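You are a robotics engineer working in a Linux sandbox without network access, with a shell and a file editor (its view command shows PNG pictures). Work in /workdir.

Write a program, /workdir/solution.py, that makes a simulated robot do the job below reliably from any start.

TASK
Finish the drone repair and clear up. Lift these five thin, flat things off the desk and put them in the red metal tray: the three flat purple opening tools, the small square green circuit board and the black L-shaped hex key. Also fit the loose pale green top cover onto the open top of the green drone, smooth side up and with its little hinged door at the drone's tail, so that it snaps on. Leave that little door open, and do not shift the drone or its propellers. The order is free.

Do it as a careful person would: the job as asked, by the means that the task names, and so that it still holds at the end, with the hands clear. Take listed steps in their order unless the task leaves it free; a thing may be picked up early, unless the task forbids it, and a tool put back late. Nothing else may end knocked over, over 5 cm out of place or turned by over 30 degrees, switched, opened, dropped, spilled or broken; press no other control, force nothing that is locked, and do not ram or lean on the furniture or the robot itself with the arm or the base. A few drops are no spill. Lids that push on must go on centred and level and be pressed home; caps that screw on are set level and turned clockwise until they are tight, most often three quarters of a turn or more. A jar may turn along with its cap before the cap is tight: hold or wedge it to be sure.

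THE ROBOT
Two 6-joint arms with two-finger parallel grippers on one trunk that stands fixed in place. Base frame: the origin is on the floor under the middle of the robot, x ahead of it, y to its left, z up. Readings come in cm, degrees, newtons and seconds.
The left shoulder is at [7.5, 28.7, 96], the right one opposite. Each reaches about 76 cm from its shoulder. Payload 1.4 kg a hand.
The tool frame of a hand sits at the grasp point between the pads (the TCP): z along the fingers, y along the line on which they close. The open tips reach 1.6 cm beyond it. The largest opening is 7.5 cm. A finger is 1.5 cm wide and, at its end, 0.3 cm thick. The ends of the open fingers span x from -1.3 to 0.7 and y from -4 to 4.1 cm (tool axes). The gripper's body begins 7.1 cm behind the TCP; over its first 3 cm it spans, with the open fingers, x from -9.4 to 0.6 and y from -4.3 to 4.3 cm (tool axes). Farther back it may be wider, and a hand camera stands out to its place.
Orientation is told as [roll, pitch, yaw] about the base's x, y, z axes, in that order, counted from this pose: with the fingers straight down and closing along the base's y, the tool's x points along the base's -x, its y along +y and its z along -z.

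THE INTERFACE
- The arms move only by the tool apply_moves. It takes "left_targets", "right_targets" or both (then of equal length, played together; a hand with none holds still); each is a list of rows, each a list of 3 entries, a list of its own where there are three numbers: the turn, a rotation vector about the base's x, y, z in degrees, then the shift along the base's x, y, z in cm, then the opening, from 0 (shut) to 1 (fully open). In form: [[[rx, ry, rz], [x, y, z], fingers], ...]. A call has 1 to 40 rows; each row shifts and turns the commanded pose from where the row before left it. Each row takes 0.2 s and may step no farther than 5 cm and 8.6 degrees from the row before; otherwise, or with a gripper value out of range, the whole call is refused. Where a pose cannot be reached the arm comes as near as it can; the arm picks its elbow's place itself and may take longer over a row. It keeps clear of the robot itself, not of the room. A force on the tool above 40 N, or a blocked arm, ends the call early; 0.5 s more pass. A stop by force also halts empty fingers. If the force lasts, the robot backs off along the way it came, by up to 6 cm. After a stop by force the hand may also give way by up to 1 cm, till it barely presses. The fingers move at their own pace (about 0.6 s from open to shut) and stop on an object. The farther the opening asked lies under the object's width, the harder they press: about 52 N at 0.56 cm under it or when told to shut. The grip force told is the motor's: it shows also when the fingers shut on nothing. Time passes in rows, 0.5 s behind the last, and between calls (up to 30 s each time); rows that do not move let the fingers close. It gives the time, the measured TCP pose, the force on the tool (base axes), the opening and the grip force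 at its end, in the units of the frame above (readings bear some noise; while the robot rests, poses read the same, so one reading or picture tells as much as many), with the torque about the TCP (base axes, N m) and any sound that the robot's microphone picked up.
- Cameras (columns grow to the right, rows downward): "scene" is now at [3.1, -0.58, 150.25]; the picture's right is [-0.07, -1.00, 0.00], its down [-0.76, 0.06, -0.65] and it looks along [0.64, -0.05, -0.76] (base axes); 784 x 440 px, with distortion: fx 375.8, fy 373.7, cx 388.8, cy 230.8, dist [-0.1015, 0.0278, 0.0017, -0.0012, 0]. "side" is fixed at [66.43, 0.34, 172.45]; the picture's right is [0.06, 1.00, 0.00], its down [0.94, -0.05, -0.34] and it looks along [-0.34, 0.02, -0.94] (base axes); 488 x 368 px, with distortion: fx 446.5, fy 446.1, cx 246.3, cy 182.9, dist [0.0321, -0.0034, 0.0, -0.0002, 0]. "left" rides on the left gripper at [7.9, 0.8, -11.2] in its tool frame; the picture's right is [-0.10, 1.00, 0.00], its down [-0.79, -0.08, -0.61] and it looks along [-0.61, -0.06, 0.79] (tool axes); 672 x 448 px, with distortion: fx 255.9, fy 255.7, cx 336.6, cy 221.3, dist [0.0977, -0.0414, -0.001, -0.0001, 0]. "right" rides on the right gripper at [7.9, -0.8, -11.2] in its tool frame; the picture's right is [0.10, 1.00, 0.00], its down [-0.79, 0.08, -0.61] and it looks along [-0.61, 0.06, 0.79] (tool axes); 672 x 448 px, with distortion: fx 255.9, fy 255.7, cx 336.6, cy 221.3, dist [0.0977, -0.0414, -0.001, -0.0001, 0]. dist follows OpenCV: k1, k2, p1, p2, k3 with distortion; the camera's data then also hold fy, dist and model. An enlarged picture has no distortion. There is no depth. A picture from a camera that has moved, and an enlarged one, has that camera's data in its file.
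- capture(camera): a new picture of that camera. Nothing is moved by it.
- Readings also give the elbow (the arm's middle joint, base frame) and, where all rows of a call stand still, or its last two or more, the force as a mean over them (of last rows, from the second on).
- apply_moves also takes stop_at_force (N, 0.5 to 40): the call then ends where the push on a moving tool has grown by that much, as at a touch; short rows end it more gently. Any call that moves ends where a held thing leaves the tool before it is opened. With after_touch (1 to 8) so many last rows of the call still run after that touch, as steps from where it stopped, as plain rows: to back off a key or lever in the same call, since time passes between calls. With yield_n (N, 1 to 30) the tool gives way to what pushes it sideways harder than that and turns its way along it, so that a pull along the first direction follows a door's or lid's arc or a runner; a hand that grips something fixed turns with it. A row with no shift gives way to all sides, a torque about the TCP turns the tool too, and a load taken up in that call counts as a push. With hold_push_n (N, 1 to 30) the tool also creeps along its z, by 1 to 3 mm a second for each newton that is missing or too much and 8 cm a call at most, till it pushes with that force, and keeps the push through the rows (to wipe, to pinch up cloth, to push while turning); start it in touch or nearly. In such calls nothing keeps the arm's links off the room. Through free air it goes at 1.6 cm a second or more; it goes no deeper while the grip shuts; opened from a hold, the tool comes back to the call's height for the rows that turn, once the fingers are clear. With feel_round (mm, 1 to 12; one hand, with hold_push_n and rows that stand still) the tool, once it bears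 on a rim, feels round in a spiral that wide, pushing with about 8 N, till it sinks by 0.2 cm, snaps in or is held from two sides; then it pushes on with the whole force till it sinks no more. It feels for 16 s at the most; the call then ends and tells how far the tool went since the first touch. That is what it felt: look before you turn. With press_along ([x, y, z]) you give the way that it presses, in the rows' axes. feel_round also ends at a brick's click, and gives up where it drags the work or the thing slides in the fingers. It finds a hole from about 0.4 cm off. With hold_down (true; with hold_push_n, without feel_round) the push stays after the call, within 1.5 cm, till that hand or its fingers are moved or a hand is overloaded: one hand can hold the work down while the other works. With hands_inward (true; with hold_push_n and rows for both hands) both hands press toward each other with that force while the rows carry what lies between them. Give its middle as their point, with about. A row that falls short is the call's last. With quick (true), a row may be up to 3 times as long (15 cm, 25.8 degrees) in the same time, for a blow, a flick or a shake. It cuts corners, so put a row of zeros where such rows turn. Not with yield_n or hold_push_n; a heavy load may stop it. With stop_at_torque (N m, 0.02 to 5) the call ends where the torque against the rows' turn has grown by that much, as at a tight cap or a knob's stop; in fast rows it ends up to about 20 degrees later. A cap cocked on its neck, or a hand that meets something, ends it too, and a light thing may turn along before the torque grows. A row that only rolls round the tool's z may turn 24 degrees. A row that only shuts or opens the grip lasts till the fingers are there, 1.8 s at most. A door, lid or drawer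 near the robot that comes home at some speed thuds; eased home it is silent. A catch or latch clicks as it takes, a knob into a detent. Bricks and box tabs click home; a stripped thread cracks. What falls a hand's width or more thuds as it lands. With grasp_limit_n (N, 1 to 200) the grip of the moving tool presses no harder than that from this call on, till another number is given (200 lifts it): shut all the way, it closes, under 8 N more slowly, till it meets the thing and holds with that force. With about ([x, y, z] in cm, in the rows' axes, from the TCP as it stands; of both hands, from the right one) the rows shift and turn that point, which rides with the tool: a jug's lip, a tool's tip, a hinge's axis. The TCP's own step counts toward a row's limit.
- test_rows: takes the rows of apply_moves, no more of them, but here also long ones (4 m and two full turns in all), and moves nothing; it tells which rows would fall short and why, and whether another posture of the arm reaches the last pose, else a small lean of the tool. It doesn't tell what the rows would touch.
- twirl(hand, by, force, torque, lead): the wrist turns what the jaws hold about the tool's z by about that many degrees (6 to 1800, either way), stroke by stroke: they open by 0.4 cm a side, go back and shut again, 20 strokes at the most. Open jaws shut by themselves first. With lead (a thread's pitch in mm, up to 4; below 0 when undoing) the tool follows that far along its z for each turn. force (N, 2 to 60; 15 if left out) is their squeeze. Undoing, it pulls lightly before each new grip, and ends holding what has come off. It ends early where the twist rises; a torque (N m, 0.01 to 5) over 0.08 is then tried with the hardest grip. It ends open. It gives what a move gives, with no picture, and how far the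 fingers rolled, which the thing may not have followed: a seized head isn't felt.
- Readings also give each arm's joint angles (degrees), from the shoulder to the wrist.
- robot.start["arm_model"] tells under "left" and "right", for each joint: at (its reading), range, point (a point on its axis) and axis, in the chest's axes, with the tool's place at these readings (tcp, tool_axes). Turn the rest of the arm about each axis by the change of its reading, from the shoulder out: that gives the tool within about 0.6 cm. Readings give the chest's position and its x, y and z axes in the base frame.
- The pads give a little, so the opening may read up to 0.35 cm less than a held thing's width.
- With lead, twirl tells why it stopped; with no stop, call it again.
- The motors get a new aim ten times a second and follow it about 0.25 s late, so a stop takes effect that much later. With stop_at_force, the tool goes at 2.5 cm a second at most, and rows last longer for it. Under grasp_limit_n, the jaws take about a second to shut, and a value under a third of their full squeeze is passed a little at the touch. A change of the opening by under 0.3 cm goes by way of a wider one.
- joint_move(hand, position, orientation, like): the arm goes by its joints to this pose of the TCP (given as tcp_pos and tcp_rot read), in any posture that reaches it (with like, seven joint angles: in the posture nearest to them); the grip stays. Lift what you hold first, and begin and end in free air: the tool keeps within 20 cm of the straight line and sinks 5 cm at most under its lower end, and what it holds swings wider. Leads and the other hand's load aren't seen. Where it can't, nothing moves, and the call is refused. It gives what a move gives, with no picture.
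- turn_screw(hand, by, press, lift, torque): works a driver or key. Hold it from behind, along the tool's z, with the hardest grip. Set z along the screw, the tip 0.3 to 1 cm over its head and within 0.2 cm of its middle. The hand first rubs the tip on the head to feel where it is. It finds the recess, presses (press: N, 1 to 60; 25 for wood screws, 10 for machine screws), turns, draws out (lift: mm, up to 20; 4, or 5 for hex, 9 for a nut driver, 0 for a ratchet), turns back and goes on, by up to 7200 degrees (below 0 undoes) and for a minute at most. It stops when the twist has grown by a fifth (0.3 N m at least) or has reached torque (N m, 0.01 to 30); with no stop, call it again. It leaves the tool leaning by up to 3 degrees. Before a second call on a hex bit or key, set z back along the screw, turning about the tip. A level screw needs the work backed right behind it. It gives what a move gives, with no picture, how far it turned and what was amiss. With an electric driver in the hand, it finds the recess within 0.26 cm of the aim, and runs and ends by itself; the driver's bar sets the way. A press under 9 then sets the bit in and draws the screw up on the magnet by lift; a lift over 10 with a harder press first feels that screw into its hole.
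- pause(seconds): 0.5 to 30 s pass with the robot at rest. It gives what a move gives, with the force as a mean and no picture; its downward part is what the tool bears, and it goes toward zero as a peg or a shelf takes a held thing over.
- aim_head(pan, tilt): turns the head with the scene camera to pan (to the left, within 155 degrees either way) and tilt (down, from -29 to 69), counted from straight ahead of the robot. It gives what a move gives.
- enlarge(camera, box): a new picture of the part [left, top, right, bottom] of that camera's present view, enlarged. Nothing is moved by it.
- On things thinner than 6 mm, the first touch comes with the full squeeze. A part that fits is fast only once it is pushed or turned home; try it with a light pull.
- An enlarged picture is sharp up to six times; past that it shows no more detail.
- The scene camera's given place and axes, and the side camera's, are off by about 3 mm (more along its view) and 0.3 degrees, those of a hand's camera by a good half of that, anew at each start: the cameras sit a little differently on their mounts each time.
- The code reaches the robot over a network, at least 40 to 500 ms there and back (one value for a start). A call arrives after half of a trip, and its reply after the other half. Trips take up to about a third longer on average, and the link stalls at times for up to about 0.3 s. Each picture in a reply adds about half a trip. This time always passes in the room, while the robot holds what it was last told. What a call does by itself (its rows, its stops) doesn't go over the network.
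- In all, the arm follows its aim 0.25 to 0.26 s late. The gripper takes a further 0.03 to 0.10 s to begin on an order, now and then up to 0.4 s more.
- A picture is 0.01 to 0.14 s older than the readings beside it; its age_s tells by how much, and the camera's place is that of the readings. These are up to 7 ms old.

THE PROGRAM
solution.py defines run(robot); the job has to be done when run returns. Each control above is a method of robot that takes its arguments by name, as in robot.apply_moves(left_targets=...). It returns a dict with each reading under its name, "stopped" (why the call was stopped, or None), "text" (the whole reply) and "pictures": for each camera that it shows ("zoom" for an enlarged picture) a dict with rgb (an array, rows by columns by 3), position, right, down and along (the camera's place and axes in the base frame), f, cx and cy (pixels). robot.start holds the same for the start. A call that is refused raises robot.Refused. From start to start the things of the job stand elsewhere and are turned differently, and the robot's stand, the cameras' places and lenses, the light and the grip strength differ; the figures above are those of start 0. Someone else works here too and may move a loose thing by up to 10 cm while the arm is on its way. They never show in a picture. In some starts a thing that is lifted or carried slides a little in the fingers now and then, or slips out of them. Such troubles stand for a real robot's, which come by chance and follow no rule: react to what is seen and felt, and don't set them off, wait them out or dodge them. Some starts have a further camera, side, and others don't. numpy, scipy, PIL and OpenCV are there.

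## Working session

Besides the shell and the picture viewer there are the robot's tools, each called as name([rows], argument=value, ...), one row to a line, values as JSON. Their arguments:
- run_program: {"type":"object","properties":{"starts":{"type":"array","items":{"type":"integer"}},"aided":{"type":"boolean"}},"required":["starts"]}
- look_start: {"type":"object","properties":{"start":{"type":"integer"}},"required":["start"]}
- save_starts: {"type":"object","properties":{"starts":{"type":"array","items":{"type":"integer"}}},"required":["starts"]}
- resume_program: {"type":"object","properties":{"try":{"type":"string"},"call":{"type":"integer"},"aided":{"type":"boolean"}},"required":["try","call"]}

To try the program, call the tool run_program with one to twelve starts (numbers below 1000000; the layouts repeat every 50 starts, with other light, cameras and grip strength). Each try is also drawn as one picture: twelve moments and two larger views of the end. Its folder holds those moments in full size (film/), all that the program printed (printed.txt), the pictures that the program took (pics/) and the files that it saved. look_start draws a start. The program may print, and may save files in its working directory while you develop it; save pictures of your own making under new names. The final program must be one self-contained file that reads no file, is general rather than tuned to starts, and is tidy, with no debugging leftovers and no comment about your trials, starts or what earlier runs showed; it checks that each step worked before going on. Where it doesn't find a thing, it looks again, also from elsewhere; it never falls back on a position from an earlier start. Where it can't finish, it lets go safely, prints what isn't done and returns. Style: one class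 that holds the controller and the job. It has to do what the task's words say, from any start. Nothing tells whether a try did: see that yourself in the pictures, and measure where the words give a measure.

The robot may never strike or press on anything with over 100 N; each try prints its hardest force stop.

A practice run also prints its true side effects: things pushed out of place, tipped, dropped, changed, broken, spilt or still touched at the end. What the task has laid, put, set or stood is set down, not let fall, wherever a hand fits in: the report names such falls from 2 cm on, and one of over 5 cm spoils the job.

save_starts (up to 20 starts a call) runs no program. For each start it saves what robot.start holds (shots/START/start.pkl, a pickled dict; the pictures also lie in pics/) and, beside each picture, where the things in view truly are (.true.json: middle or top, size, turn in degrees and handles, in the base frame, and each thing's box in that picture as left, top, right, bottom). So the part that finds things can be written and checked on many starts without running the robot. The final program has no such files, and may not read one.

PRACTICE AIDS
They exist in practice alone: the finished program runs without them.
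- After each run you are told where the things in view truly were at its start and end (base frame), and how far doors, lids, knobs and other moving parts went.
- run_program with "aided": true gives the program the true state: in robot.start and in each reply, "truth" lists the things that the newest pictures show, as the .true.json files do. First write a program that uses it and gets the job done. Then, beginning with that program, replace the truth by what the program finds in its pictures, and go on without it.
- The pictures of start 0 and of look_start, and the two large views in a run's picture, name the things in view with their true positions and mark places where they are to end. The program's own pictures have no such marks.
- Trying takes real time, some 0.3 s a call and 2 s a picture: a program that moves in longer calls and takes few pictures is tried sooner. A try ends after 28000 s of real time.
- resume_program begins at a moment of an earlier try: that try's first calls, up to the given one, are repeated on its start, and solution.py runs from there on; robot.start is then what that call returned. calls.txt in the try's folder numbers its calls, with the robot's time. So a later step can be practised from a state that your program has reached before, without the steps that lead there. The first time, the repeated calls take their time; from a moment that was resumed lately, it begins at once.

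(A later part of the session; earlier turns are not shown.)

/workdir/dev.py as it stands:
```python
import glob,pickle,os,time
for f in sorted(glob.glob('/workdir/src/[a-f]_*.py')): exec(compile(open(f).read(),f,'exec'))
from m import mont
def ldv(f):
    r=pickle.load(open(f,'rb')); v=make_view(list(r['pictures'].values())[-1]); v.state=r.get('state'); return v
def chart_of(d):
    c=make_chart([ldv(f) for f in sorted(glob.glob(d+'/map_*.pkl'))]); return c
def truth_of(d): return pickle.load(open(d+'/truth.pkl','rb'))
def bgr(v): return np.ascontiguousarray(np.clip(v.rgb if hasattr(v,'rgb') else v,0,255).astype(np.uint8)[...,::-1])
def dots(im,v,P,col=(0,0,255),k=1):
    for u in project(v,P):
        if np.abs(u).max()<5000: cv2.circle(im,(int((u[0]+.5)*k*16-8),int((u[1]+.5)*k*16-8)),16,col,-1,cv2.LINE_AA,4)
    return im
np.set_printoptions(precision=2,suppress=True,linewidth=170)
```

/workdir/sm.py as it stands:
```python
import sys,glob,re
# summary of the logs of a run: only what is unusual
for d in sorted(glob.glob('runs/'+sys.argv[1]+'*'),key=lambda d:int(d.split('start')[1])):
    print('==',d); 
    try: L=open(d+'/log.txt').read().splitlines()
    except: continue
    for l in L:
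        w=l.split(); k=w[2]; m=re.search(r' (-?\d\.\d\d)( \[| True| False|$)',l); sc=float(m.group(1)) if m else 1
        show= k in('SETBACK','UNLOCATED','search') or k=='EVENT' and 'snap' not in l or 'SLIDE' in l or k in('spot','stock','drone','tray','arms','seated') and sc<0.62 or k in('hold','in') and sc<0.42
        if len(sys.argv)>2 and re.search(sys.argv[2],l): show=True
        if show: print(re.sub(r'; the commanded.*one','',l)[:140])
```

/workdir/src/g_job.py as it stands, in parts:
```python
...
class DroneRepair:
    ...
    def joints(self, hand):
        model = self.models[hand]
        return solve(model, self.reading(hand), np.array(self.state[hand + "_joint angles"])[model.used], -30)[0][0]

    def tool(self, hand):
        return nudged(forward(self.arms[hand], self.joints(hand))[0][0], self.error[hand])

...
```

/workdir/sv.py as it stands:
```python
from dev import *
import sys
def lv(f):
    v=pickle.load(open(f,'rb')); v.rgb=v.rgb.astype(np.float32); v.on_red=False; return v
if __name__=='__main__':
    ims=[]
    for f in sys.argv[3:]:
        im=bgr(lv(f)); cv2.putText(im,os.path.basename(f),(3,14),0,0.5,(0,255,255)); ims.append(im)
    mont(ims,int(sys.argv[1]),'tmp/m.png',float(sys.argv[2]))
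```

run_program(starts=[0,1,2,4,6,10])

```text
start 0: the program ran to its end; ended at 612 s after 267 calls; force stops 0; side effects: none; picture: runs/021_start0/film.png
truly, at the start (base frame, cm): hex key middle [36.9, -18.6, 75.2], turned -87.0 degrees; red battery tray top [42.5, -1.9, 75.2], turned -105.0 degrees; wide opening wedge middle [43.7, -11.0, 75.2], turned 90.0 degrees; pry tool middle [58.0, -19.9, 75.2], turned 162.0 degrees; steel case opener middle [56.6, -10.1, 75.2], turned -7.0 degrees; spare motor board middle [36.9, -28.7, 75.1], turned -75.0 degrees; camera drone middle [48.0, 16.7, 77.0], turned -100.0 degrees; rear right second propeller blade middle [37.6, 5.7, 78.0], turned to -3.7 degrees (shut 0.0, open 360.0); rear right motor middle [38.5, 8.9, 77.4], turned to -0.1 degrees (shut 0.0, open 360.0); rear right first propeller blade middle [41.2, 8.4, 78.0], turned to 0.0 degrees (shut 0.0, open 360.0); rear right drone arm middle [40.0, 10.8, 76.5], turned to 0.0 degrees (shut 0.0, open 100.0); chipped propeller blade middle [39.2, 24.3, 78.1], turned to -0.0 degrees (shut 0.0, open 360.0); rear left first propeller blade middle [41.2, 24.2, 78.0], turned to 0.0 degrees (shut 0.0, open 360.0); red battery tray middle [42.5, -1.9, 76.7], turned -105.0 degrees; rear left motor middle [40.8, 26.9, 77.4], turned to 0.0 degrees (shut 0.0, open 360.0); rear left drone arm middle [41.8, 24.8, 76.5], turned to 0.0 degrees (shut 0.0, open 100.0)
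truly, at the end (base frame, cm): hex key middle [42.0, -2.6, 75.4], turned 116.0 degrees; red battery tray top [42.5, -1.9, 75.2], turned -105.0 degrees; wide opening wedge middle [43.0, 0.5, 75.9], turned 94.0 degrees; pry tool middle [41.2, -4.3, 75.6], turned -92.0 degrees; steel case opener middle [41.2, -1.2, 75.9], turned 73.0 degrees; spare motor board middle [44.2, -0.7, 76.3], turned 75.0 degrees; camera drone middle [48.5, 16.6, 77.0], turned -101.0 degrees; screw of the chipped propeller blade middle [41.2, 26.6, 78.2], turned -104.0 degrees; screw of the rear left first propeller blade middle [42.0, 27.1, 78.1], turned -104.0 degrees; rear left motor middle [41.4, 26.9, 77.4], turned to -0.0 degrees (shut 0.0, open 360.0); chipped propeller blade middle [39.7, 24.4, 78.1], turned to -0.0 degrees (shut 0.0, open 360.0); rear left first propeller blade middle [41.7, 24.2, 78.0], turned to -0.0 degrees (shut 0.0, open 360.0); rear left drone arm middle [42.3, 24.8, 76.5], turned to 0.0 degrees (shut 0.0, open 100.0); battery door middle [42.4, 17.8, 79.5], turned to 0.1 degrees (shut 75.0, open 0.0); front left first propeller blade middle [52.7, 23.1, 80.0], turned to 0.0 degrees (shut 0.0, open 360.0); screw of the front left first propeller blade middle [54.3, 25.2, 80.1], turned -100.0 degrees
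truly, parts that move: rear right second propeller blade turns from 0 (shut) to 360 (open) degrees: -3.7 at the start, -5.8 to -3.7 on the way, -5.8 at the end; rear right motor turns from 0 (shut) to 360 (open) degrees: -0.1 at the start, -0.2 to -0.1 on the way, -0.2 at the end; rear right first propeller blade turns from 0 (shut) to 360 (open) degrees: 0 at the start, 0 to 0 on the way, 0 at the end; rear right drone arm turns from 0 (shut) to 100 (open) degrees: 0 at the start, 0 to 0 on the way, 0 at the end; chipped propeller blade turns from 0 (shut) to 360 (open) degrees: -0 at the start, -0 to -0 on the way, -0 at the end; rear left first propeller blade turns from 0 (shut) to 360 (open) degrees: 0 at the start, 0 to 0 on the way, -0 at the end; rear left motor turns from 0 (shut) to 360 (open) degrees: 0 at the start, 0 to 0 on the way, -0 at the end; rear left drone arm turns from 0 (shut) to 100 (open) degrees: 0 at the start, 0 to 0 on the way, 0 at the end
Setback: the right arm stopped in row 3 (right hand): the held thing left the tool; the commanded pose is now the measured one
Setback: the right arm stopped in row 10 (right hand): the held thing left the tool; the commanded pose is now the measured one
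Setback: the right arm stopped in row 5 (right hand): the held thing left the tool; the commanded pose is now the measured one
Done: the five things are in the tray and the cover is on the drone.
snapped True t 611.5 cpu 170

start 1: the program ran to its end; ended at 859 s after 452 calls; force stops 2, the hardest at 40 N; side effects: drone was pushed out of place; prop fl2 screw was pushed out of place; battery tin was pushed out of place; drone arm fl was changed; prop fl1 was changed; prop fl2 was changed; picture: runs/021_start1/film.png
truly, at the start (base frame, cm): hex key middle [32.8, -14.0, 75.2], turned -81.0 degrees; red battery tray top [41.5, 2.1, 75.2], turned 90.0 degrees; wide opening wedge middle [38.7, -6.0, 75.2], turned 90.0 degrees; pry tool middle [50.7, -6.4, 75.2], turned 92.0 degrees; steel case opener middle [50.8, -18.3, 75.2], turned 100.0 degrees; spare motor board middle [43.9, -26.3, 75.1], turned -38.0 degrees; camera drone middle [44.0, 14.2, 77.1], turned 75.0 degrees; front left motor middle [37.8, 6.4, 79.7], turned to -0.1 degrees (shut 0.0, open 360.0); front left first propeller blade middle [39.5, 7.9, 80.2], turned to 0.6 degrees (shut 0.0, open 360.0); front left second propeller blade middle [39.8, 8.8, 80.4], turned to 1.0 degrees (shut 0.0, open 360.0); front left drone arm middle [38.6, 7.6, 78.3], turned to 0.0 degrees (shut 0.0, open 100.0); drone camera middle [37.7, 15.3, 77.2], turned to 0.0 degrees (shut 0.0, open -85.0); front right first propeller blade middle [39.2, 23.8, 80.1], turned to -1.0 degrees (shut 0.0, open 360.0); red battery tray middle [41.5, 2.1, 76.7], turned 90.0 degrees; front right motor middle [41.8, 23.7, 79.5], turned to 0.1 degrees (shut 0.0, open 360.0); front right drone arm middle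 [41.9, 22.2, 78.1], turned to 0.1 degrees (shut 0.0, open 100.0)
truly, at the end (base frame, cm): hex key middle [32.7, -2.9, 75.4], turned 5.0 degrees; red battery tray top [32.6, -4.6, 75.2], turned 106.0 degrees; wide opening wedge middle [31.8, -8.3, 75.4], turned 128.0 degrees; pry tool middle [34.4, -4.1, 76.1], turned 154.0 degrees; steel case opener middle [32.2, -3.0, 75.3], turned 96.0 degrees; spare motor board middle [34.1, -2.1, 75.7], turned -164.0 degrees; camera drone middle [30.7, 6.7, 77.6], turned 68.0 degrees; front right second propeller blade middle [27.1, 19.3, 78.1], turned to 49.4 degrees (shut 0.0, open 360.0); front right first propeller blade middle [26.5, 16.7, 77.9], turned to -1.7 degrees (shut 0.0, open 360.0); front right motor middle [29.0, 16.5, 78.8], turned to 10.3 degrees (shut 0.0, open 360.0); front right drone arm middle [29.7, 15.0, 77.7], turned to 0.6 degrees (shut 0.0, open 100.0); rear right second propeller blade middle [38.6, 15.3, 83.7], turned to 61.3 degrees (shut 0.0, open 360.0); rear right first propeller blade middle [37.5, 13.3, 83.1], turned to 0.8 degrees (shut 0.0, open 360.0); rear right motor middle [39.8, 12.0, 84.0], turned to -3.5 degrees (shut 0.0, open 360.0); rear right drone arm middle [38.6, 10.5, 82.2], turned to 0.2 degrees (shut 0.0, open 100.0); battery door middle [33.1, 7.6, 82.1], turned to 0.1 degrees (shut 75.0, open 0.0)
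truly, parts that move: front left motor turns from 0 (shut) to 360 (open) degrees: -0.1 at the start, -0.1 to 182.5 on the way, 182.2 at the end; front left first propeller blade turns from 0 (shut) to 360 (open) degrees: 0.6 at the start, -51 to 2.6 on the way, -51 at the end; front left second propeller blade turns from 0 (shut) to 360 (open) degrees: 1 at the start, -72.3 to 2.6 on the way, -72.3 at the end; front left drone arm turns from 0 (shut) to 100 (open) degrees: 0 at the start, 0 to 70.3 on the way, 70.3 at the end; drone camera turns from 0 (shut) to -85 (open) degrees: 0 at the start, 0 to 0.1 on the way, 0.1 at the end; front right first propeller blade turns from 0 (shut) to 360 (open) degrees: -1 at the start, -2.1 to -0.8 on the way, -1.7 at the end; front right motor turns from 0 (shut) to 360 (open) degrees: 0.1 at the start, 0.1 to 10.3 on the way, 10.3 at the end; front right drone arm turns from 0 (shut) to 100 (open) degrees: 0.1 at the start, -0 to 0.9 on the way, 0.6 at the end
Setback: the right arm stopped in row 4 (right hand): the force on the tool passed its limit at 40 N (the readings are from after the stop); the commanded pose is now the measured one
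Setback: the right arm stopped in row 5 (right hand): the held thing left the tool; the commanded pose is now the measured one
Setback: the tray is no longer where it was
Setback: the cover has not snapped on
Setback: the right arm stopped in row 1 (right hand): the force on the tool passed its limit at 40 N (the readings are from after the stop); the commanded pose is now the measured one
Setback: the tray is no longer where it was
Setback: the drone is no longer where it was
Setback: the drone is no longer where it was
Setback: the cover is nowhere to be seen
Not done: the cover is not on the drone.
snapped False t 857.5 cpu 337

start 2: the program ran to its end; ended at 374 s after 205 calls; force stops 0; side effects: none; picture: runs/021_start2/film.png
truly, at the start (base frame, cm): hex key middle [41.0, -18.2, 75.2], turned 153.0 degrees; red battery tray top [50.3, -1.5, 75.2], turned -89.0 degrees; wide opening wedge middle [47.6, -10.4, 75.2], turned 95.0 degrees; pry tool middle [54.6, -27.9, 75.2], turned 162.0 degrees; steel case opener middle [51.1, -15.6, 75.2], turned -112.0 degrees; spare motor board middle [48.0, -41.0, 75.1], turned -29.0 degrees; camera drone middle [41.5, 13.5, 77.0], turned -96.0 degrees; rear right second propeller blade middle [32.0, 1.8, 78.0], turned to -0.0 degrees (shut 0.0, open 360.0); rear right motor middle [32.5, 5.1, 77.4], turned to 0.0 degrees (shut 0.0, open 360.0); rear right first propeller blade middle [35.2, 4.7, 78.0], turned to 0.0 degrees (shut 0.0, open 360.0); rear right drone arm middle [33.9, 7.0, 76.5], turned to 0.0 degrees (shut 0.0, open 100.0); chipped propeller blade middle [32.2, 20.5, 78.1], turned to -0.0 degrees (shut 0.0, open 360.0); rear left first propeller blade middle [34.2,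 20.5, 78.0], turned to 0.0 degrees (shut 0.0, open 360.0); front right motor middle [45.2, 4.5, 79.5], turned to 0.0 degrees (shut 0.0, open 360.0); front right second propeller blade middle [45.5, 1.3, 80.1], turned to -0.0 degrees (shut 0.0, open 360.0); front right drone arm middle [44.8, 5.9, 78.1], turned to 0.0 degrees (shut 0.0, open 100.0)
truly, at the end (base frame, cm): hex key middle [51.2, -2.1, 75.4], turned -165.0 degrees; red battery tray top [50.3, -1.5, 75.2], turned -89.0 degrees; wide opening wedge middle [50.1, -2.2, 75.6], turned 107.0 degrees; pry tool middle [51.5, -3.3, 75.5], turned 92.0 degrees; steel case opener middle [51.6, -1.0, 75.9], turned -96.0 degrees; spare motor board middle [51.8, -0.3, 76.2], turned 172.0 degrees; camera drone middle [42.1, 13.2, 77.0], turned -96.0 degrees; screw of the rear left first propeller blade middle [34.9, 23.2, 78.1], turned -100.0 degrees; rear left motor middle [34.2, 23.0, 77.4], turned to 0.0 degrees (shut 0.0, open 360.0); chipped propeller blade middle [32.8, 20.3, 78.1], turned to 0.0 degrees (shut 0.0, open 360.0); rear left first propeller blade middle [34.8, 20.3, 78.0], turned to 0.0 degrees (shut 0.0, open 360.0); rear left drone arm middle [35.4, 20.9, 76.5], turned to 0.0 degrees (shut 0.0, open 100.0); screw of the front left first propeller blade middle [47.3, 22.3, 80.1], turned -100.0 degrees; battery door middle [36.0, 13.9, 79.5], turned to 0.1 degrees (shut 75.0, open 0.0); front left first propeller blade middle [45.7, 20.2, 80.0], turned to -0.0 degrees (shut 0.0, open 360.0); front left motor middle [47.1, 21.8, 79.5], turned to 0.0 degrees (shut 0.0, open 360.0)
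truly, parts that move: rear right second propeller blade turns from 0 (shut) to 360 (open) degrees: -0 at the start, -0 to -0 on the way, -0 at the end; rear right motor turns from 0 (shut) to 360 (open) degrees: 0 at the start, 0 to 0 on the way, 0 at the end; rear right first propeller blade turns from 0 (shut) to 360 (open) degrees: 0 at the start, 0 to 0 on the way, 0 at the end; rear right drone arm turns from 0 (shut) to 100 (open) degrees: 0 at the start, 0 to 0 on the way, 0 at the end; chipped propeller blade turns from 0 (shut) to 360 (open) degrees: -0 at the start, -0 to -0 on the way, 0 at the end; rear left first propeller blade turns from 0 (shut) to 360 (open) degrees: 0 at the start, 0 to 0 on the way, 0 at the end; front right motor turns from 0 (shut) to 360 (open) degrees: 0 at the start, 0 to 0 on the way, 0 at the end; front right second propeller blade turns from 0 (shut) to 360 (open) degrees: -0 at the start, -0 to -0 on the way, -0 at the end
Done: the five things are in the tray and the cover is on the drone.
snapped True t 373.6 cpu 96

start 4: the program ran to its end; ended at 647 s after 327 calls; force stops 0; side effects: none; picture: runs/021_start4/film.png
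truly, at the start (base frame, cm): hex key middle [41.4, -18.3, 75.2], turned -85.0 degrees; red battery tray top [53.0, -2.5, 75.2], turned -175.0 degrees; wide opening wedge middle [52.4, -17.3, 75.2], turned 93.0 degrees; pry tool middle [60.2, -15.3, 75.2], turned -173.0 degrees; steel case opener middle [57.1, -25.3, 75.2], turned 167.0 degrees; spare motor board middle [62.2, -26.8, 75.1], turned -162.0 degrees; camera drone middle [46.5, 14.0, 77.0], turned -82.0 degrees; chipped propeller blade middle [35.7, 18.7, 78.1], turned to -0.0 degrees (shut 0.0, open 360.0); rear left first propeller blade middle [37.7, 19.2, 78.0], turned to 0.0 degrees (shut 0.0, open 360.0); rear left motor middle [36.5, 21.6, 77.4], turned to 0.0 degrees (shut 0.0, open 360.0); rear right motor middle [39.8, 3.8, 77.4], turned to 0.0 degrees (shut 0.0, open 360.0); rear left drone arm middle [38.0, 19.9, 76.5], turned to 0.0 degrees (shut 0.0, open 100.0); rear right drone arm middle [40.7, 6.0, 76.5], turned to 0.0 degrees (shut 0.0, open 100.0); rear right first propeller blade middle [42.4, 4.1, 78.0], turned to 0.0 degrees (shut 0.0, open 360.0); rear right second propeller blade middle [40.1, 0.4, 78.0], turned to -0.0 degrees (shut 0.0, open 360.0); front left second propeller blade middle [48.3, 20.7, 80.2], turned to 0.0 degrees (shut 0.0, open 360.0)
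truly, at the end (base frame, cm): hex key middle [50.8, -2.4, 75.7], turned -88.0 degrees; red battery tray top [53.0, -2.3, 75.2], turned -173.0 degrees; wide opening wedge middle [53.5, -3.8, 75.3], turned 64.0 degrees; pry tool middle [54.8, -1.1, 76.2], turned 165.0 degrees; steel case opener middle [53.3, -4.6, 75.6], turned -87.0 degrees; spare motor board middle [52.6, -4.4, 75.9], turned 171.0 degrees; camera drone middle [46.5, 14.0, 77.0], turned -82.0 degrees; screw of the rear left first propeller blade middle [37.0, 21.8, 78.1], turned -85.0 degrees; chipped propeller blade middle [35.7, 18.5, 78.1], turned to 0.1 degrees (shut 0.0, open 360.0); rear left first propeller blade middle [37.6, 19.0, 78.0], turned to 0.0 degrees (shut 0.0, open 360.0); rear left drone arm middle [38.0, 19.7, 76.5], turned to 0.0 degrees (shut 0.0, open 100.0); screw of the front left first propeller blade middle [49.2, 24.1, 80.1], turned -85.0 degrees; front left motor middle [49.1, 23.6, 79.5], turned to 0.0 degrees (shut 0.0, open 360.0); screw of the front left second propeller blade middle [49.6, 23.2, 80.3], turned -85.0 degrees; front left first propeller blade middle [48.2, 21.6, 80.0], turned to 0.1 degrees (shut 0.0, open 360.0); front left second propeller blade middle [48.2, 20.7, 80.2], turned to 0.1 degrees (shut 0.0, open 360.0)
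truly, parts that move: chipped propeller blade turns from 0 (shut) to 360 (open) degrees: -0 at the start, -0 to 0.1 on the way, 0.1 at the end; rear left first propeller blade turns from 0 (shut) to 360 (open) degrees: 0 at the start, 0 to 0 on the way, 0 at the end; rear left motor turns from 0 (shut) to 360 (open) degrees: 0 at the start, 0 to 0 on the way, 0 at the end; rear right motor turns from 0 (shut) to 360 (open) degrees: 0 at the start, 0 to 0 on the way, 0 at the end; rear left drone arm turns from 0 (shut) to 100 (open) degrees: 0 at the start, 0 to 0.1 on the way, 0 at the end; rear right drone arm turns from 0 (shut) to 100 (open) degrees: 0 at the start, 0 to 0.1 on the way, 0.1 at the end; rear right first propeller blade turns from 0 (shut) to 360 (open) degrees: 0 at the start, 0 to 0.1 on the way, 0.1 at the end; rear right second propeller blade turns from 0 (shut) to 360 (open) degrees: -0 at the start, -0.5 to -0 on the way, -0.5 at the end
Setback: the hex key is no longer where it was
Setback: the fingers missed the pry tool
Setback: the hex key is no longer where it was
Setback: the fingers missed the pry tool
Done: the five things are in the tray and the cover is on the drone.
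snapped True t 647.0 cpu 187

start 6: the program ran to its end; ended at 653 s after 359 calls; force stops 0; side effects: none; picture: runs/021_start6/film.png
truly, at the start (base frame, cm): hex key middle [44.2, -21.0, 75.2], turned -107.0 degrees; red battery tray top [53.8, 3.7, 75.2], turned -84.0 degrees; wide opening wedge middle [44.8, -9.9, 75.2], turned -2.0 degrees; pry tool middle [56.9, -19.0, 75.2], turned 83.0 degrees; steel case opener middle [61.7, -7.3, 75.2], turned 0.0 degrees; spare motor board middle [51.4, -11.4, 75.1], turned -157.0 degrees; camera drone middle [52.3, 18.7, 77.0], turned 145.0 degrees; front right second propeller blade middle [39.7, 21.0, 80.1], turned to -0.0 degrees (shut 0.0, open 360.0); front right first propeller blade middle [41.7, 17.3, 80.1], turned to -0.0 degrees (shut 0.0, open 360.0); front right motor middle [42.6, 19.7, 79.5], turned to 0.0 degrees (shut 0.0, open 360.0); front right drone arm middle [44.1, 19.4, 78.1], turned to 0.0 degrees (shut 0.0, open 100.0); drone camera middle [49.1, 13.1, 77.1], turned to 0.0 degrees (shut 0.0, open -85.0); rear right first propeller blade middle [47.6, 28.4, 78.0], turned to 0.0 degrees (shut 0.0, open 360.0); rear right second propeller blade middle [46.5, 32.6, 78.0], turned to -0.0 degrees (shut 0.0, open 360.0); front left second propeller blade middle [56.0, 12.9, 80.2], turned to 0.0 degrees (shut 0.0, open 360.0); rear right motor middle [49.2, 30.6, 77.4], turned to 0.0 degrees (shut 0.0, open 360.0)
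truly, at the end (base frame, cm): hex key middle [52.9, 4.8, 76.1], turned -174.0 degrees; red battery tray top [53.8, 3.7, 75.2], turned -84.0 degrees; wide opening wedge middle [54.3, 4.5, 75.3], turned -64.0 degrees; pry tool middle [53.9, 5.6, 75.4], turned 99.0 degrees; steel case opener middle [52.6, 2.4, 75.9], turned -89.0 degrees; spare motor board middle [54.1, 3.9, 75.7], turned 165.0 degrees; camera drone middle [52.4, 18.8, 77.0], turned 145.0 degrees; rear right second propeller blade middle [46.6, 32.7, 78.0], turned to 0.7 degrees (shut 0.0, open 360.0); front right second propeller blade middle [39.8, 21.0, 80.1], turned to 0.5 degrees (shut 0.0, open 360.0); screw of the rear right second propeller blade middle [48.5, 30.8, 78.1], turned 142.0 degrees; rear right first propeller blade middle [47.7, 28.5, 78.0], turned to 0.0 degrees (shut 0.0, open 360.0); screw of the rear right first propeller blade middle [49.4, 30.7, 78.1], turned 142.0 degrees; rear right motor middle [49.3, 30.7, 77.4], turned to 0.0 degrees (shut 0.0, open 360.0); screw of the front right second propeller blade middle [42.0, 19.6, 80.2], turned 142.0 degrees; screw of the front right first propeller blade middle [42.9, 19.7, 80.2], turned 142.0 degrees; front right motor middle [42.7, 19.8, 79.5], turned to -0.0 degrees (shut 0.0, open 360.0)
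truly, parts that move: front right second propeller blade turns from 0 (shut) to 360 (open) degrees: -0 at the start, -0 to 0.5 on the way, 0.5 at the end; front right first propeller blade turns from 0 (shut) to 360 (open) degrees: -0 at the start, -0 to 0.1 on the way, 0.1 at the end; front right motor turns from 0 (shut) to 360 (open) degrees: 0 at the start, 0 to 0 on the way, -0 at the end; front right drone arm turns from 0 (shut) to 100 (open) degrees: 0 at the start, 0 to 0.1 on the way, 0 at the end; drone camera turns from 0 (shut) to -85 (open) degrees: 0 at the start, 0 to 0.1 on the way, 0.1 at the end; rear right first propeller blade turns from 0 (shut) to 360 (open) degrees: 0 at the start, 0 to 0 on the way, 0 at the end; rear right second propeller blade turns from 0 (shut) to 360 (open) degrees: -0 at the start, -0 to 0.7 on the way, 0.7 at the end; front left second propeller blade turns from 0 (shut) to 360 (open) degrees: 0 at the start, 0 to 0.1 on the way, 0.1 at the end
Setback: the hex key is no longer where it was
Setback: the hex key is no longer where it was
Setback: the hex key is no longer where it was
Setback: the hex key is no longer where it was
Setback: the hex key is no longer where it was
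Done: the five things are in the tray and the cover is on the drone.
snapped True t 653.1 cpu 204

start 10: the program ran to its end; ended at 600 s after 307 calls; force stops 0; side effects: none; picture: runs/021_start10/film.png
truly, at the start (base frame, cm): hex key middle [31.7, -8.8, 75.2], turned 85.0 degrees; red battery tray top [42.6, 1.5, 75.2], turned -77.0 degrees; wide opening wedge middle [38.7, -6.0, 75.2], turned 90.0 degrees; pry tool middle [41.0, -10.6, 75.2], turned 98.0 degrees; steel case opener middle [49.1, -17.2, 75.2], turned -85.0 degrees; spare motor board middle [35.5, -24.7, 75.1], turned -38.0 degrees; camera drone middle [44.4, 19.5, 77.0], turned 8.0 degrees; front left first propeller blade middle [36.8, 21.3, 80.0], turned to 0.0 degrees (shut 0.0, open 360.0); front left second propeller blade middle [37.8, 21.3, 80.2], turned to 0.0 degrees (shut 0.0, open 360.0); front left motor middle [34.9, 22.2, 79.5], turned to -0.0 degrees (shut 0.0, open 360.0); front left drone arm middle [36.3, 22.0, 78.1], turned to 0.1 degrees (shut 0.0, open 100.0); rear left motor middle [36.9, 9.5, 77.4], turned to -0.1 degrees (shut 0.0, open 360.0); rear left first propeller blade middle [39.3, 10.7, 78.0], turned to -0.2 degrees (shut 0.0, open 360.0); chipped propeller blade middle [39.8, 8.8, 78.1], turned to -0.0 degrees (shut 0.0, open 360.0); rear left drone arm middle [38.6, 11.1, 76.5], turned to 0.0 degrees (shut 0.0, open 100.0); drone camera middle [43.0, 25.8, 77.1], turned to 0.0 degrees (shut 0.0, open -85.0)
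truly, at the end (base frame, cm): hex key middle [42.5, 1.0, 75.6], turned 20.0 degrees; red battery tray top [42.6, 1.6, 75.2], turned -77.0 degrees; wide opening wedge middle [43.4, 4.9, 75.4], turned 97.0 degrees; pry tool middle [42.9, 0.4, 75.4], turned 87.0 degrees; steel case opener middle [41.4, 2.1, 75.3], turned -81.0 degrees; spare motor board middle [43.5, 0.9, 75.8], turned 15.0 degrees; camera drone middle [44.4, 19.6, 77.0], turned 7.0 degrees; screw of the front left first propeller blade middle [34.4, 22.5, 80.1], turned 4.0 degrees; screw of the front left second propeller blade middle [35.4, 22.9, 80.3], turned 4.0 degrees; front left motor middle [34.9, 22.4, 79.5], turned to -0.1 degrees (shut 0.0, open 360.0); front left first propeller blade middle [36.9, 21.4, 80.0], turned to 0.1 degrees (shut 0.0, open 360.0); front left second propeller blade middle [37.8, 21.5, 80.2], turned to 0.2 degrees (shut 0.0, open 360.0); front left drone arm middle [36.3, 22.2, 78.1], turned to 0.0 degrees (shut 0.0, open 100.0); drone camera middle [43.1, 25.9, 77.1], turned to 0.0 degrees (shut 0.0, open -85.0); drone top cover middle [43.9, 20.4, 79.0], turned 8.0 degrees; front right first propeller blade middle [51.4, 27.7, 80.1], turned to -0.2 degrees (shut 0.0, open 360.0)
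truly, parts that move: front left first propeller blade turns from 0 (shut) to 360 (open) degrees: 0 at the start, 0 to 0.1 on the way, 0.1 at the end; front left second propeller blade turns from 0 (shut) to 360 (open) degrees: 0 at the start, 0 to 0.2 on the way, 0.2 at the end; front left motor turns from 0 (shut) to 360 (open) degrees: -0 at the start, -0.1 to -0 on the way, -0.1 at the end; front left drone arm turns from 0 (shut) to 100 (open) degrees: 0.1 at the start, 0 to 0.1 on the way, 0 at the end; rear left motor turns from 0 (shut) to 360 (open) degrees: -0.1 at the start, -0.1 to -0.1 on the way, -0.1 at the end; rear left first propeller blade turns from 0 (shut) to 360 (open) degrees: -0.2 at the start, -0.2 to -0.2 on the way, -0.2 at the end; chipped propeller blade turns from 0 (shut) to 360 (open) degrees: -0 at the start, -0 to 0.1 on the way, 0.1 at the end; rear left drone arm turns from 0 (shut) to 100 (open) degrees: 0 at the start, 0 to 0 on the way, 0 at the end
Setback: there is no way to get at the hex key
Setback: there is no way to get at the hex key
Setback: there is no way to get at the hex key
Setback: there is no way to get at the hex key
Setback: there is no way to get at the hex key
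Done: the five things are in the tray and the cover is on the drone.
snapped True t 599.5 cpu 232
```

```bash
cd /workdir
python3 sm.py 021 | cut -c1-125 | grep -v "stock drone 0.[01]" | awk 'NR<75'
```

```text
== runs/021_start0
 153 L14 EVENT None stopped in row 3 (right hand): the held thing left the tool 45.23 -1.73 76.53 h-0 t20 s0
 153 L14 SETBACK the right arm stopped in row 3 (right hand): the held thing left the tool
 162 L14 stock wedge 0.02 [25.40 -8.40 75.00 | 0.0 0.0 0.0]
 282 L24 UNLOCATED 32
 355 L32 EVENT None stopped in row 10 (right hand): the held thing left the tool 42.63 -6.32 80.05 h68 t-0 s1
 355 L32 SETBACK the right arm stopped in row 10 (right hand): the held thing left the tool
 363 L32 stock wedge 0.00 [25.40 -8.21 75.00 | 180.0 0.0 0.4]
 457 L41 seated 0.50 False [-0.46 -0.02 0.28 | -4.4 2.4 0.3]
 502 L45 hold board 0.37 [0.03 -0.06 -0.00 | -0.0 -0.0 1.5]
 507 L45 EVENT None stopped in row 5 (right hand): the held thing left the tool 42.06 -15.70 80.00 h46 t11 s-0
 507 L45 SETBACK the right arm stopped in row 5 (right hand): the held thing left the tool
 514 L45 stock wedge 0.00 [25.40 -8.21 75.00 | 180.0 0.0 0.4]
 537 L46 search wedge 0 None
 589 L52 hold board 0.02 [0.36 0.04 0.01 | 0.0 0.1 -0.6]
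== runs/021_start1
  84 L07 EVENT None stopped in row 4 (right hand): the force on the tool passed its limit at 40 N (the readings are from afte
  84 L07 SETBACK the right arm stopped in row 4 (right hand): the force on the tool passed its limit at 40 N (the readings ar
  91 L07 stock hex key 0.53 [28.00 -52.21 75.00 | -180.0 0.0 -90.1]
 141 L10 EVENT None stopped in row 5 (right hand): the held thing left the tool 41.71 -6.54 78.79 h-6 t11 s4
 141 L10 SETBACK the right arm stopped in row 5 (right hand): the held thing left the tool
 148 L10 stock hex key 0.49 [24.90 -52.28 75.00 | 0.0 0.0 -90.0]
 206 L15 tray 0.15 [-0.61 -0.33 0.00 | -0.0 -0.0 0.9]
 206 L15 SETBACK the tray is no longer where it was
 228 L16 stock hex key 0.60 [71.20 -51.56 75.00 | 0.0 0.0 -129.9]
 327 L28 tray 0.57 [-0.02 0.00 -0.00 | 0.1 -0.0 -0.5]
 334 L29 tray 0.60 [-0.02 -0.02 0.01 | -0.1 0.0 -0.0]
 358 L32 plan cover left SLIDE 42.54 36.55 76.30 h2 t-0 s0 by [-4.6   3.86  0.  ]
 380 L35 plan cover left SLIDE 40.81 38.73 76.35 h-88 t-0 s0 by [-3.06  2.57  0.  ]
 483 L46 seated 0.57 False [-0.14 -0.03 -0.08 | -0.5 2.9 0.1]
 483 L46 SETBACK the cover has not snapped on
 489 L46 stock hex key 0.59 [27.99 -52.21 75.00 | 180.0 0.0 -90.0]
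 549 L52 tray 0.56 [0.52 0.15 0.01 | 0.0 0.0 -1.0]
 557 L52 EVENT None stopped in row 1 (right hand): the force on the tool passed its limit at 40 N (the readings are from afte
 557 L52 SETBACK the right arm stopped in row 1 (right hand): the force on the tool passed its limit at 40 N (the readings ar
 565 L52 stock tray 0.54 [31.47 -5.10 75.00 | 0.0 0.0 16.0]
 565 L52 stock hex key 0.53 [28.00 -52.21 75.00 | -180.0 0.0 -90.1]
 565 L52 stock cover 0.00 [31.43 8.00 78.33 | 0.0 -0.0 -90.0]
 614 L57 tray 0.21 [0.89 0.55 -0.00 | -0.0 -0.0 -2.7]
 614 L57 SETBACK the tray is no longer where it was
 634 L58 stock drone 0.23 [33.18 -1.24 75.00 | 0.0 -0.0 -78.7]
 634 L58 stock wedge 0.01 [46.13 -7.34 75.00 | 180.0 0.0 1.6]
 634 L58 stock cover 0.59 [29.96 6.94 75.00 | -0.0 0.0 -171.1]
 634 L58 stock hex key 0.50 [24.90 -52.29 75.00 | 0.0 0.0 -90.0]
 663 L59 drone 0.00 [43.07 17.66 75.01 | 0.7 -0.7 154.1]
 663 L59 SETBACK the drone is no longer where it was
 669 L59 stock drone 0.24 [33.17 -1.25 75.00 | 0.0 -0.0 -78.7]
 669 L59 stock wedge 0.01 [46.16 -7.34 75.00 | 180.0 0.0 1.7]
 669 L59 stock cover 0.59 [29.97 6.94 75.00 | -0.0 -0.0 -171.1]
 669 L59 stock hex key 0.50 [24.90 -52.29 75.00 | 0.0 0.0 -90.0]
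 696 L60 search hex key 0.59 [26.17 -17.93 75.00 | 180.0 0.0 94.3]
 750 L68 drone 0.01 [42.96 17.31 75.01 | 0.7 -0.7 154.2]
 750 L68 SETBACK the drone is no longer where it was
 756 L68 stock drone 0.21 [30.40 -1.07 75.00 | 0.0 0.0 -95.2]
 756 L68 stock cover 0.43 [28.87 6.88 75.00 | -0.0 0.0 -166.6]
 774 L69 search wedge 0 None
 778 L70 search cover 0.20 [33.19 8.54 78.33 | 0.0 -0.0 -144.6]
 784 L71 search cover 0.00 [31.25 5.00 78.33 | -0.0 -0.0 -83.7]
 790 L72 search cover 0.00 [57.07 31.66 78.33 | 0.0 0.0 0.0]
 796 L73 search cover 0.00 [57.07 31.66 78.33 | 0.0 0.0 0.0]
 808 L74 search cover 0.00 [40.69 15.39 78.33 | 0.0 -0.0 106.7]
 815 L75 search cover 0.00 [29.01 8.47 78.33 | 0.0 -0.0 -110.0]
 827 L76 search cover 0.00 [57.07 31.66 78.33 | 0.0 0.0 0.0]
 833 L77 search cover 0.00 [57.07 31.66 78.33 | 0.0 0.0 0.0]
 843 L78 search cover 0.00 [57.07 31.66 78.33 | 0.0 0.0 0.0]
 849 L79 search cover 0.00 [57.13 31.77 78.33 | 0.0 -0.0 -9.5]
 849 L79 SETBACK the cover is nowhere to be seen
 858 L79 stock drone 0.24 [30.38 -1.09 75.00 | 0.0 -0.0 -95.2]
 858 L79 stock cover 0.42 [28.86 6.88 75.00 | -0.0 0.0 -166.6]
== runs/021_start2
 368 L45 seated 0.42 True [0.09 0.01 -0.32 | -1.2 2.8 2.7]
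== runs/021_start4
  52 L03 spot hex key 0.53 [40.21 -19.21 75.00 | 0.0 0.0 -78.4]
  52 L03 SETBACK the hex key is no longer where it was
```

```bash
cd /workdir && sed -n 9,22p runs/021_start1/log.txt | cut -c1-200; grep -n "^ 5[2-5]" runs/021_start1/log.txt | cut -c1-190; echo; python3 sm.py 021_start4 | cut -c1-120;  python3 sm.py 021_start6 | cut -c1-120 | head -12; python3 sm.py 021_start10 | cut -c1-120 | head -12; python3 sv.py 3 0.6 runs/021_start1/l0{2,4,5,6,7}.v runs/021_start1/l52.v
```

```text
   8 L00 plan hex key right 31.19 -15.21 75.00 h-82 t-0 s0 op1.6 cost 1.3/2.4 -> 41.86 0.37 75.20 h0 t-0 s0
  42 L02 spot hex key 0.87 [31.07 -14.26 75.00 | 0.0 0.0 -81.9]
  49 L03 spot hex key 0.84 [31.09 -14.43 75.00 | 0.0 0.0 -81.7]
  56 L03 shut hex key 0.48 [31.19 -15.22 76.89 | -179.7 -0.5 98.5]
  56 L04 hold hex key 0.65 [-0.10 -0.08 -0.00 | 0.0 -0.0 -0.8]
  61 L05 hold hex key 0.65 [-0.04 -0.01 0.00 | -0.0 0.0 -0.0]
  66 L06 hold hex key 0.51 [0.09 0.10 0.00 | 0.0 -0.0 1.4]
  66 L06 tray 0.91 [-0.03 0.01 0.04 | 0.1 0.0 0.1]
  66 L06 berth 1.17 [41.92 1.05 77.14 | 180.0 0.0 172.0]
  73 L07 hold hex key 0.46 [-0.03 -0.11 0.00 | 0.0 0.0 0.0]
  73 L07 tray 0.86 [-0.02 0.01 0.02 | 0.0 0.0 -0.0]
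  84 L07 EVENT None stopped in row 4 (right hand): the force on the tool passed its limit at 40 N (the readings are from after the stop); the commanded pose is now the measured one 38.97 -1.19 75.69 h
  84 L07 SETBACK the right arm stopped in row 4 (right hand): the force on the tool passed its limit at 40 N (the readings are from after the stop); the commanded pose is now the measured one
  91 L07 stock tray 0.82 [41.28 1.84 75.00 | 0.1 -0.0 -0.3]
126: 523 L48 spot wedge 0.96 [37.13 -3.43 75.00 | 0.0 0.0 175.7]
127: 531 L48 shut wedge 1.63 [39.04 -3.66 76.82 | 180.0 0.1 175.9]
128: 531 L49 hold wedge 0.86 [0.02 -0.04 0.00 | 0.0 0.0 -1.5]
129: 534 L50 hold wedge 0.79 [0.06 -0.03 -0.00 | 0.0 0.0 -0.3]
130: 538 L51 hold wedge 0.81 [-0.08 -0.14 -0.02 | 0.3 0.0 -1.6]
131: 538 L51 tray 0.82 [-0.02 0.00 0.02 | 0.1 -0.0 -0.1]
132: 538 L51 berth 3.39 [40.29 6.86 78.30 | -180.0 10.0 -150.0]
133: 549 L52 hold wedge 0.71 [-0.03 0.09 -0.01 | -0.3 0.1 2.7]
134: 549 L52 tray 0.56 [0.52 0.15 0.01 | 0.0 0.0 -1.0]
135: 557 L52 EVENT None stopped in row 1 (right hand): the force on the tool passed its limit at 40 N (the readings are from after the stop); the commanded pose is now the measured one 36.23
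136: 557 L52 SETBACK the right arm stopped in row 1 (right hand): the force on the tool passed its limit at 40 N (the readings are from after the stop); the commanded pose is now the measure

== runs/021_start4
  52 L03 spot hex key 0.53 [40.21 -19.21 75.00 | 0.0 0.0 -78.4]
  52 L03 SETBACK the hex key is no longer where it was
 223 L22 tray 0.60 [-0.01 0.13 -0.01 | 0.0 0.1 -0.3]
 242 L24 plan pry tool right SLIDE 60.55 -15.51 75.62 h12 t30 s0 by [-5.64 -2.05  0.  ]
 302 L29 SETBACK the fingers missed the pry tool
 332 L31 plan cover left SLIDE 52.58 31.47 76.30 h-88 t-0 s0 by [3.06 2.57 0.  ]
 440 L43 spot hex key 0.51 [40.25 -19.19 75.00 | 0.0 0.0 -78.2]
 440 L43 SETBACK the hex key is no longer where it was
 451 L43 stock drone 0.11 [33.61 15.65 75.00 | 0.0 -0.0 -48.7]
 493 L45 SETBACK the fingers missed the pry tool
 502 L45 stock drone 0.08 [34.04 15.04 75.00 | -0.0 0.0 147.6]
 533 L47 spot hex key 0.58 [40.05 -19.07 75.00 | 0.0 0.0 -80.2]
 543 L48 hold hex key 0.39 [-0.75 -0.81 -0.07 | -0.1 10.0 -22.4]
 552 L49 hold hex key 0.00 [0.09 -0.20 0.00 | 0.0 0.0 3.6]
 558 L50 hold hex key -0.02 [0.51 -0.39 0.04 | -0.0 -0.1 -1.1]
 568 L51 hold hex key 0.32 [-0.15 0.56 -0.07 | -0.0 -0.5 -3.8]
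 606 L55 hold pry tool 0.29 [0.19 0.14 0.00 | -0.0 -0.0 1.0]
 610 L56 hold pry tool 0.21 [0.16 0.02 -0.00 | 0.0 -0.0 1.8]
 628 L58 hold pry tool 0.38 [-0.13 -0.05 -0.02 | 0.1 -0.1 -0.4]
== runs/021_start6
  50 L03 spot hex key 0.46 [43.47 -24.81 75.00 | 180.0 0.0 174.8]
  50 L03 SETBACK the hex key is no longer where it was
 228 L25 hold board 0.36 [-0.77 0.03 0.13 | 0.9 -0.0 5.2]
 240 L26 plan case opener right SLIDE 61.71 -6.43 75.62 h27 t30 s0 by [-8.46 -3.08  0.  ]
 335 L38 plan cover left SLIDE 52.25 36.79 76.30 h-88 t-0 s0 by [1.04 5.91 0.  ]
 461 L52 spot hex key 0.49 [42.60 -21.17 75.00 | 0.0 0.0 -107.1]
 461 L52 SETBACK the hex key is no longer where it was
 470 L52 stock drone 0.04 [33.70 17.50 75.00 | 0.0 0.0 54.7]
 497 L54 spot hex key 0.55 [42.59 -20.84 75.00 | 0.0 0.0 -109.5]
 497 L54 SETBACK the hex key is no longer where it was
 506 L54 stock drone 0.04 [33.69 17.51 75.00 | 0.0 0.0 54.2]
== runs/021_start10
  41 L02 SETBACK there is no way to get at the hex key
 217 L23 plan wedge right SLIDE 40.87 -5.91 75.40 h-64 t-0 s0 by [ 3.  -5.2  0. ]
 386 L44 SETBACK there is no way to get at the hex key
 397 L44 stock drone 0.15 [50.53 21.85 75.00 | -0.0 -0.0 15.8]
 413 L45 SETBACK there is no way to get at the hex key
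 426 L45 stock drone 0.16 [51.13 21.54 75.00 | -0.0 -0.0 19.1]
 454 L47 spot hex key 0.60 [34.99 0.23 75.00 | 0.0 0.0 87.0]
 457 L47 SETBACK there is no way to get at the hex key
 468 L47 stock drone 0.17 [51.08 21.51 75.00 | -0.0 0.0 19.5]
 497 L49 plan hex key right SLIDE 35.01 0.44 75.62 h115 t-15 s0 by [-0.69 -3.94  0.  ]
 509 L51 SETBACK there is no way to get at the hex key
```

View /workdir/tmp/m.png

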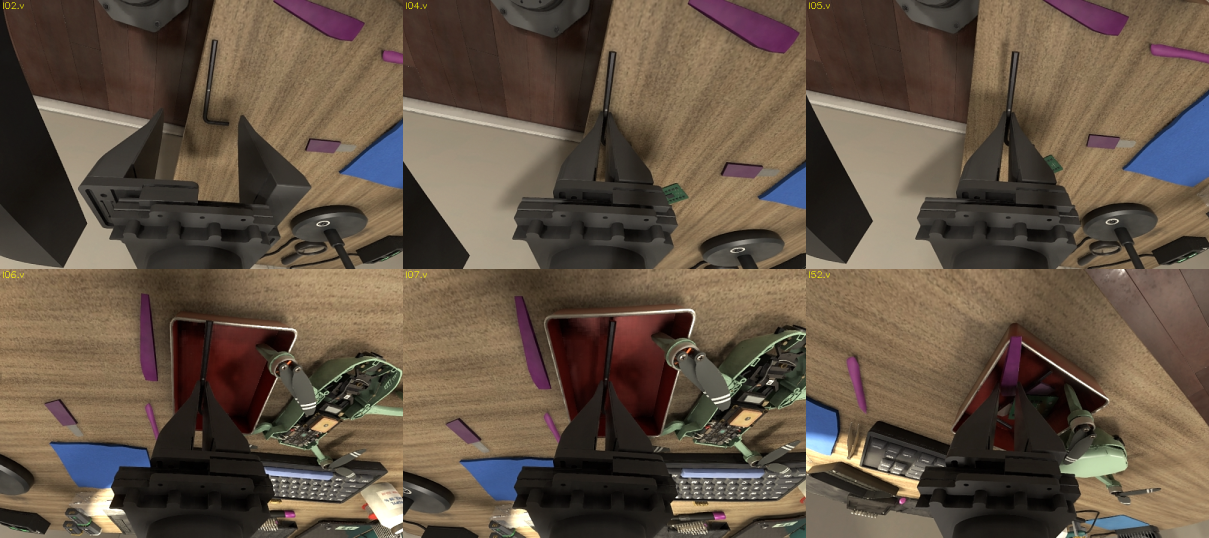

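```bash
cd /workdir && awk '$2>70 && $2<92' runs/021_start1/calls.txt | tr '\n' ';' | cut -c1-500; echo; grep EVENT runs/021_start1/log.txt | sed 's/.*measured one//'; python3 - <<'E'
from sv import *
for r,n in (('021_start1',6),('021_start1',7),('021_start1',51),('021_start1',52),('021_start0',24),('021_start6',25)):
    v=lv(f'runs/{r}/l{n:02d}.v'); print(r,n,v.joints,v.tool[:3,3])
for r in sorted(glob.glob('runs/021*')):
    print(r,sorted(int(lv(f).joints[2]) for f in glob.glob(r+'/l*.v'))[:12])
E
python3 sv.py 3 0.62 runs/021_start4/l{02,03,48}.v runs/021_start6/l{02,03,52}.v runs/021_start10/l{02,45,47}.v
```

```text
35 70.8 s apply_moves;36 71.9 s apply_moves;37 73.0 s apply_moves;38 73.1 s capture;39 77.8 s apply_moves;40 79.2 s apply_moves;41 80.2 s apply_moves;42 81.3 s apply_moves;43 82.3 s apply_moves;44 83.5 s apply_moves;45 85.4 s apply_moves;46 90.0 s apply_moves;47 91.1 s aim_head;48 91.2 s capture;49 91.3 s enlarge;50 91.5 s enlarge;51 91.6 s enlarge;52 91.7 s enlarge;53 91.8 s enlarge;

 38.97 -1.19 75.69 h-8 t-6 s-6
 41.71 -6.54 78.79 h-6 t11 s4
 36.23 2.46 75.28 h30 t-5 s-4
021_start1 6 [38.02 66.99 41.42 74.71 92.27 32.74] [40.73 -0.12 80.3 ]
021_start1 7 [37.83 71.47 35.63 75.28 92.18 40.26] [41.54  0.91 78.85]
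021_start1 51 [47.72 67.24 34.23 70.68 94.42 11.92] [39.22  7.   82.65]
021_start1 52 [46.83 75.76 28.57 72.89 95.29 10.55] [39.02  5.4  77.86]
021_start0 24 [ 14.58  61.18  64.89  43.27  76.4  111.22] [57.1  -9.06 76.51]
021_start6 25 [ 32.11  65.35  47.3   41.97  69.31 -36.68] [53.29  3.07 79.21]
runs/021_start0 [43, 51, 51, 51, 54, 55, 55, 58, 59, 61, 63, 64]
runs/021_start1 [26, 28, 29, 29, 32, 32, 33, 33, 34, 35, 36, 37]
runs/021_start10 [40, 44, 44, 45, 48, 49, 49, 49, 50, 50, 51, 55]
runs/021_start2 [35, 38, 42, 43, 43, 46, 48, 49, 51, 52, 53, 55]
runs/021_start4 [36, 38, 39, 42, 42, 43, 44, 44, 44, 44, 45, 46]
runs/021_start6 [40, 43, 44, 45, 47, 47, 47, 47, 48, 49, 49, 50]
```

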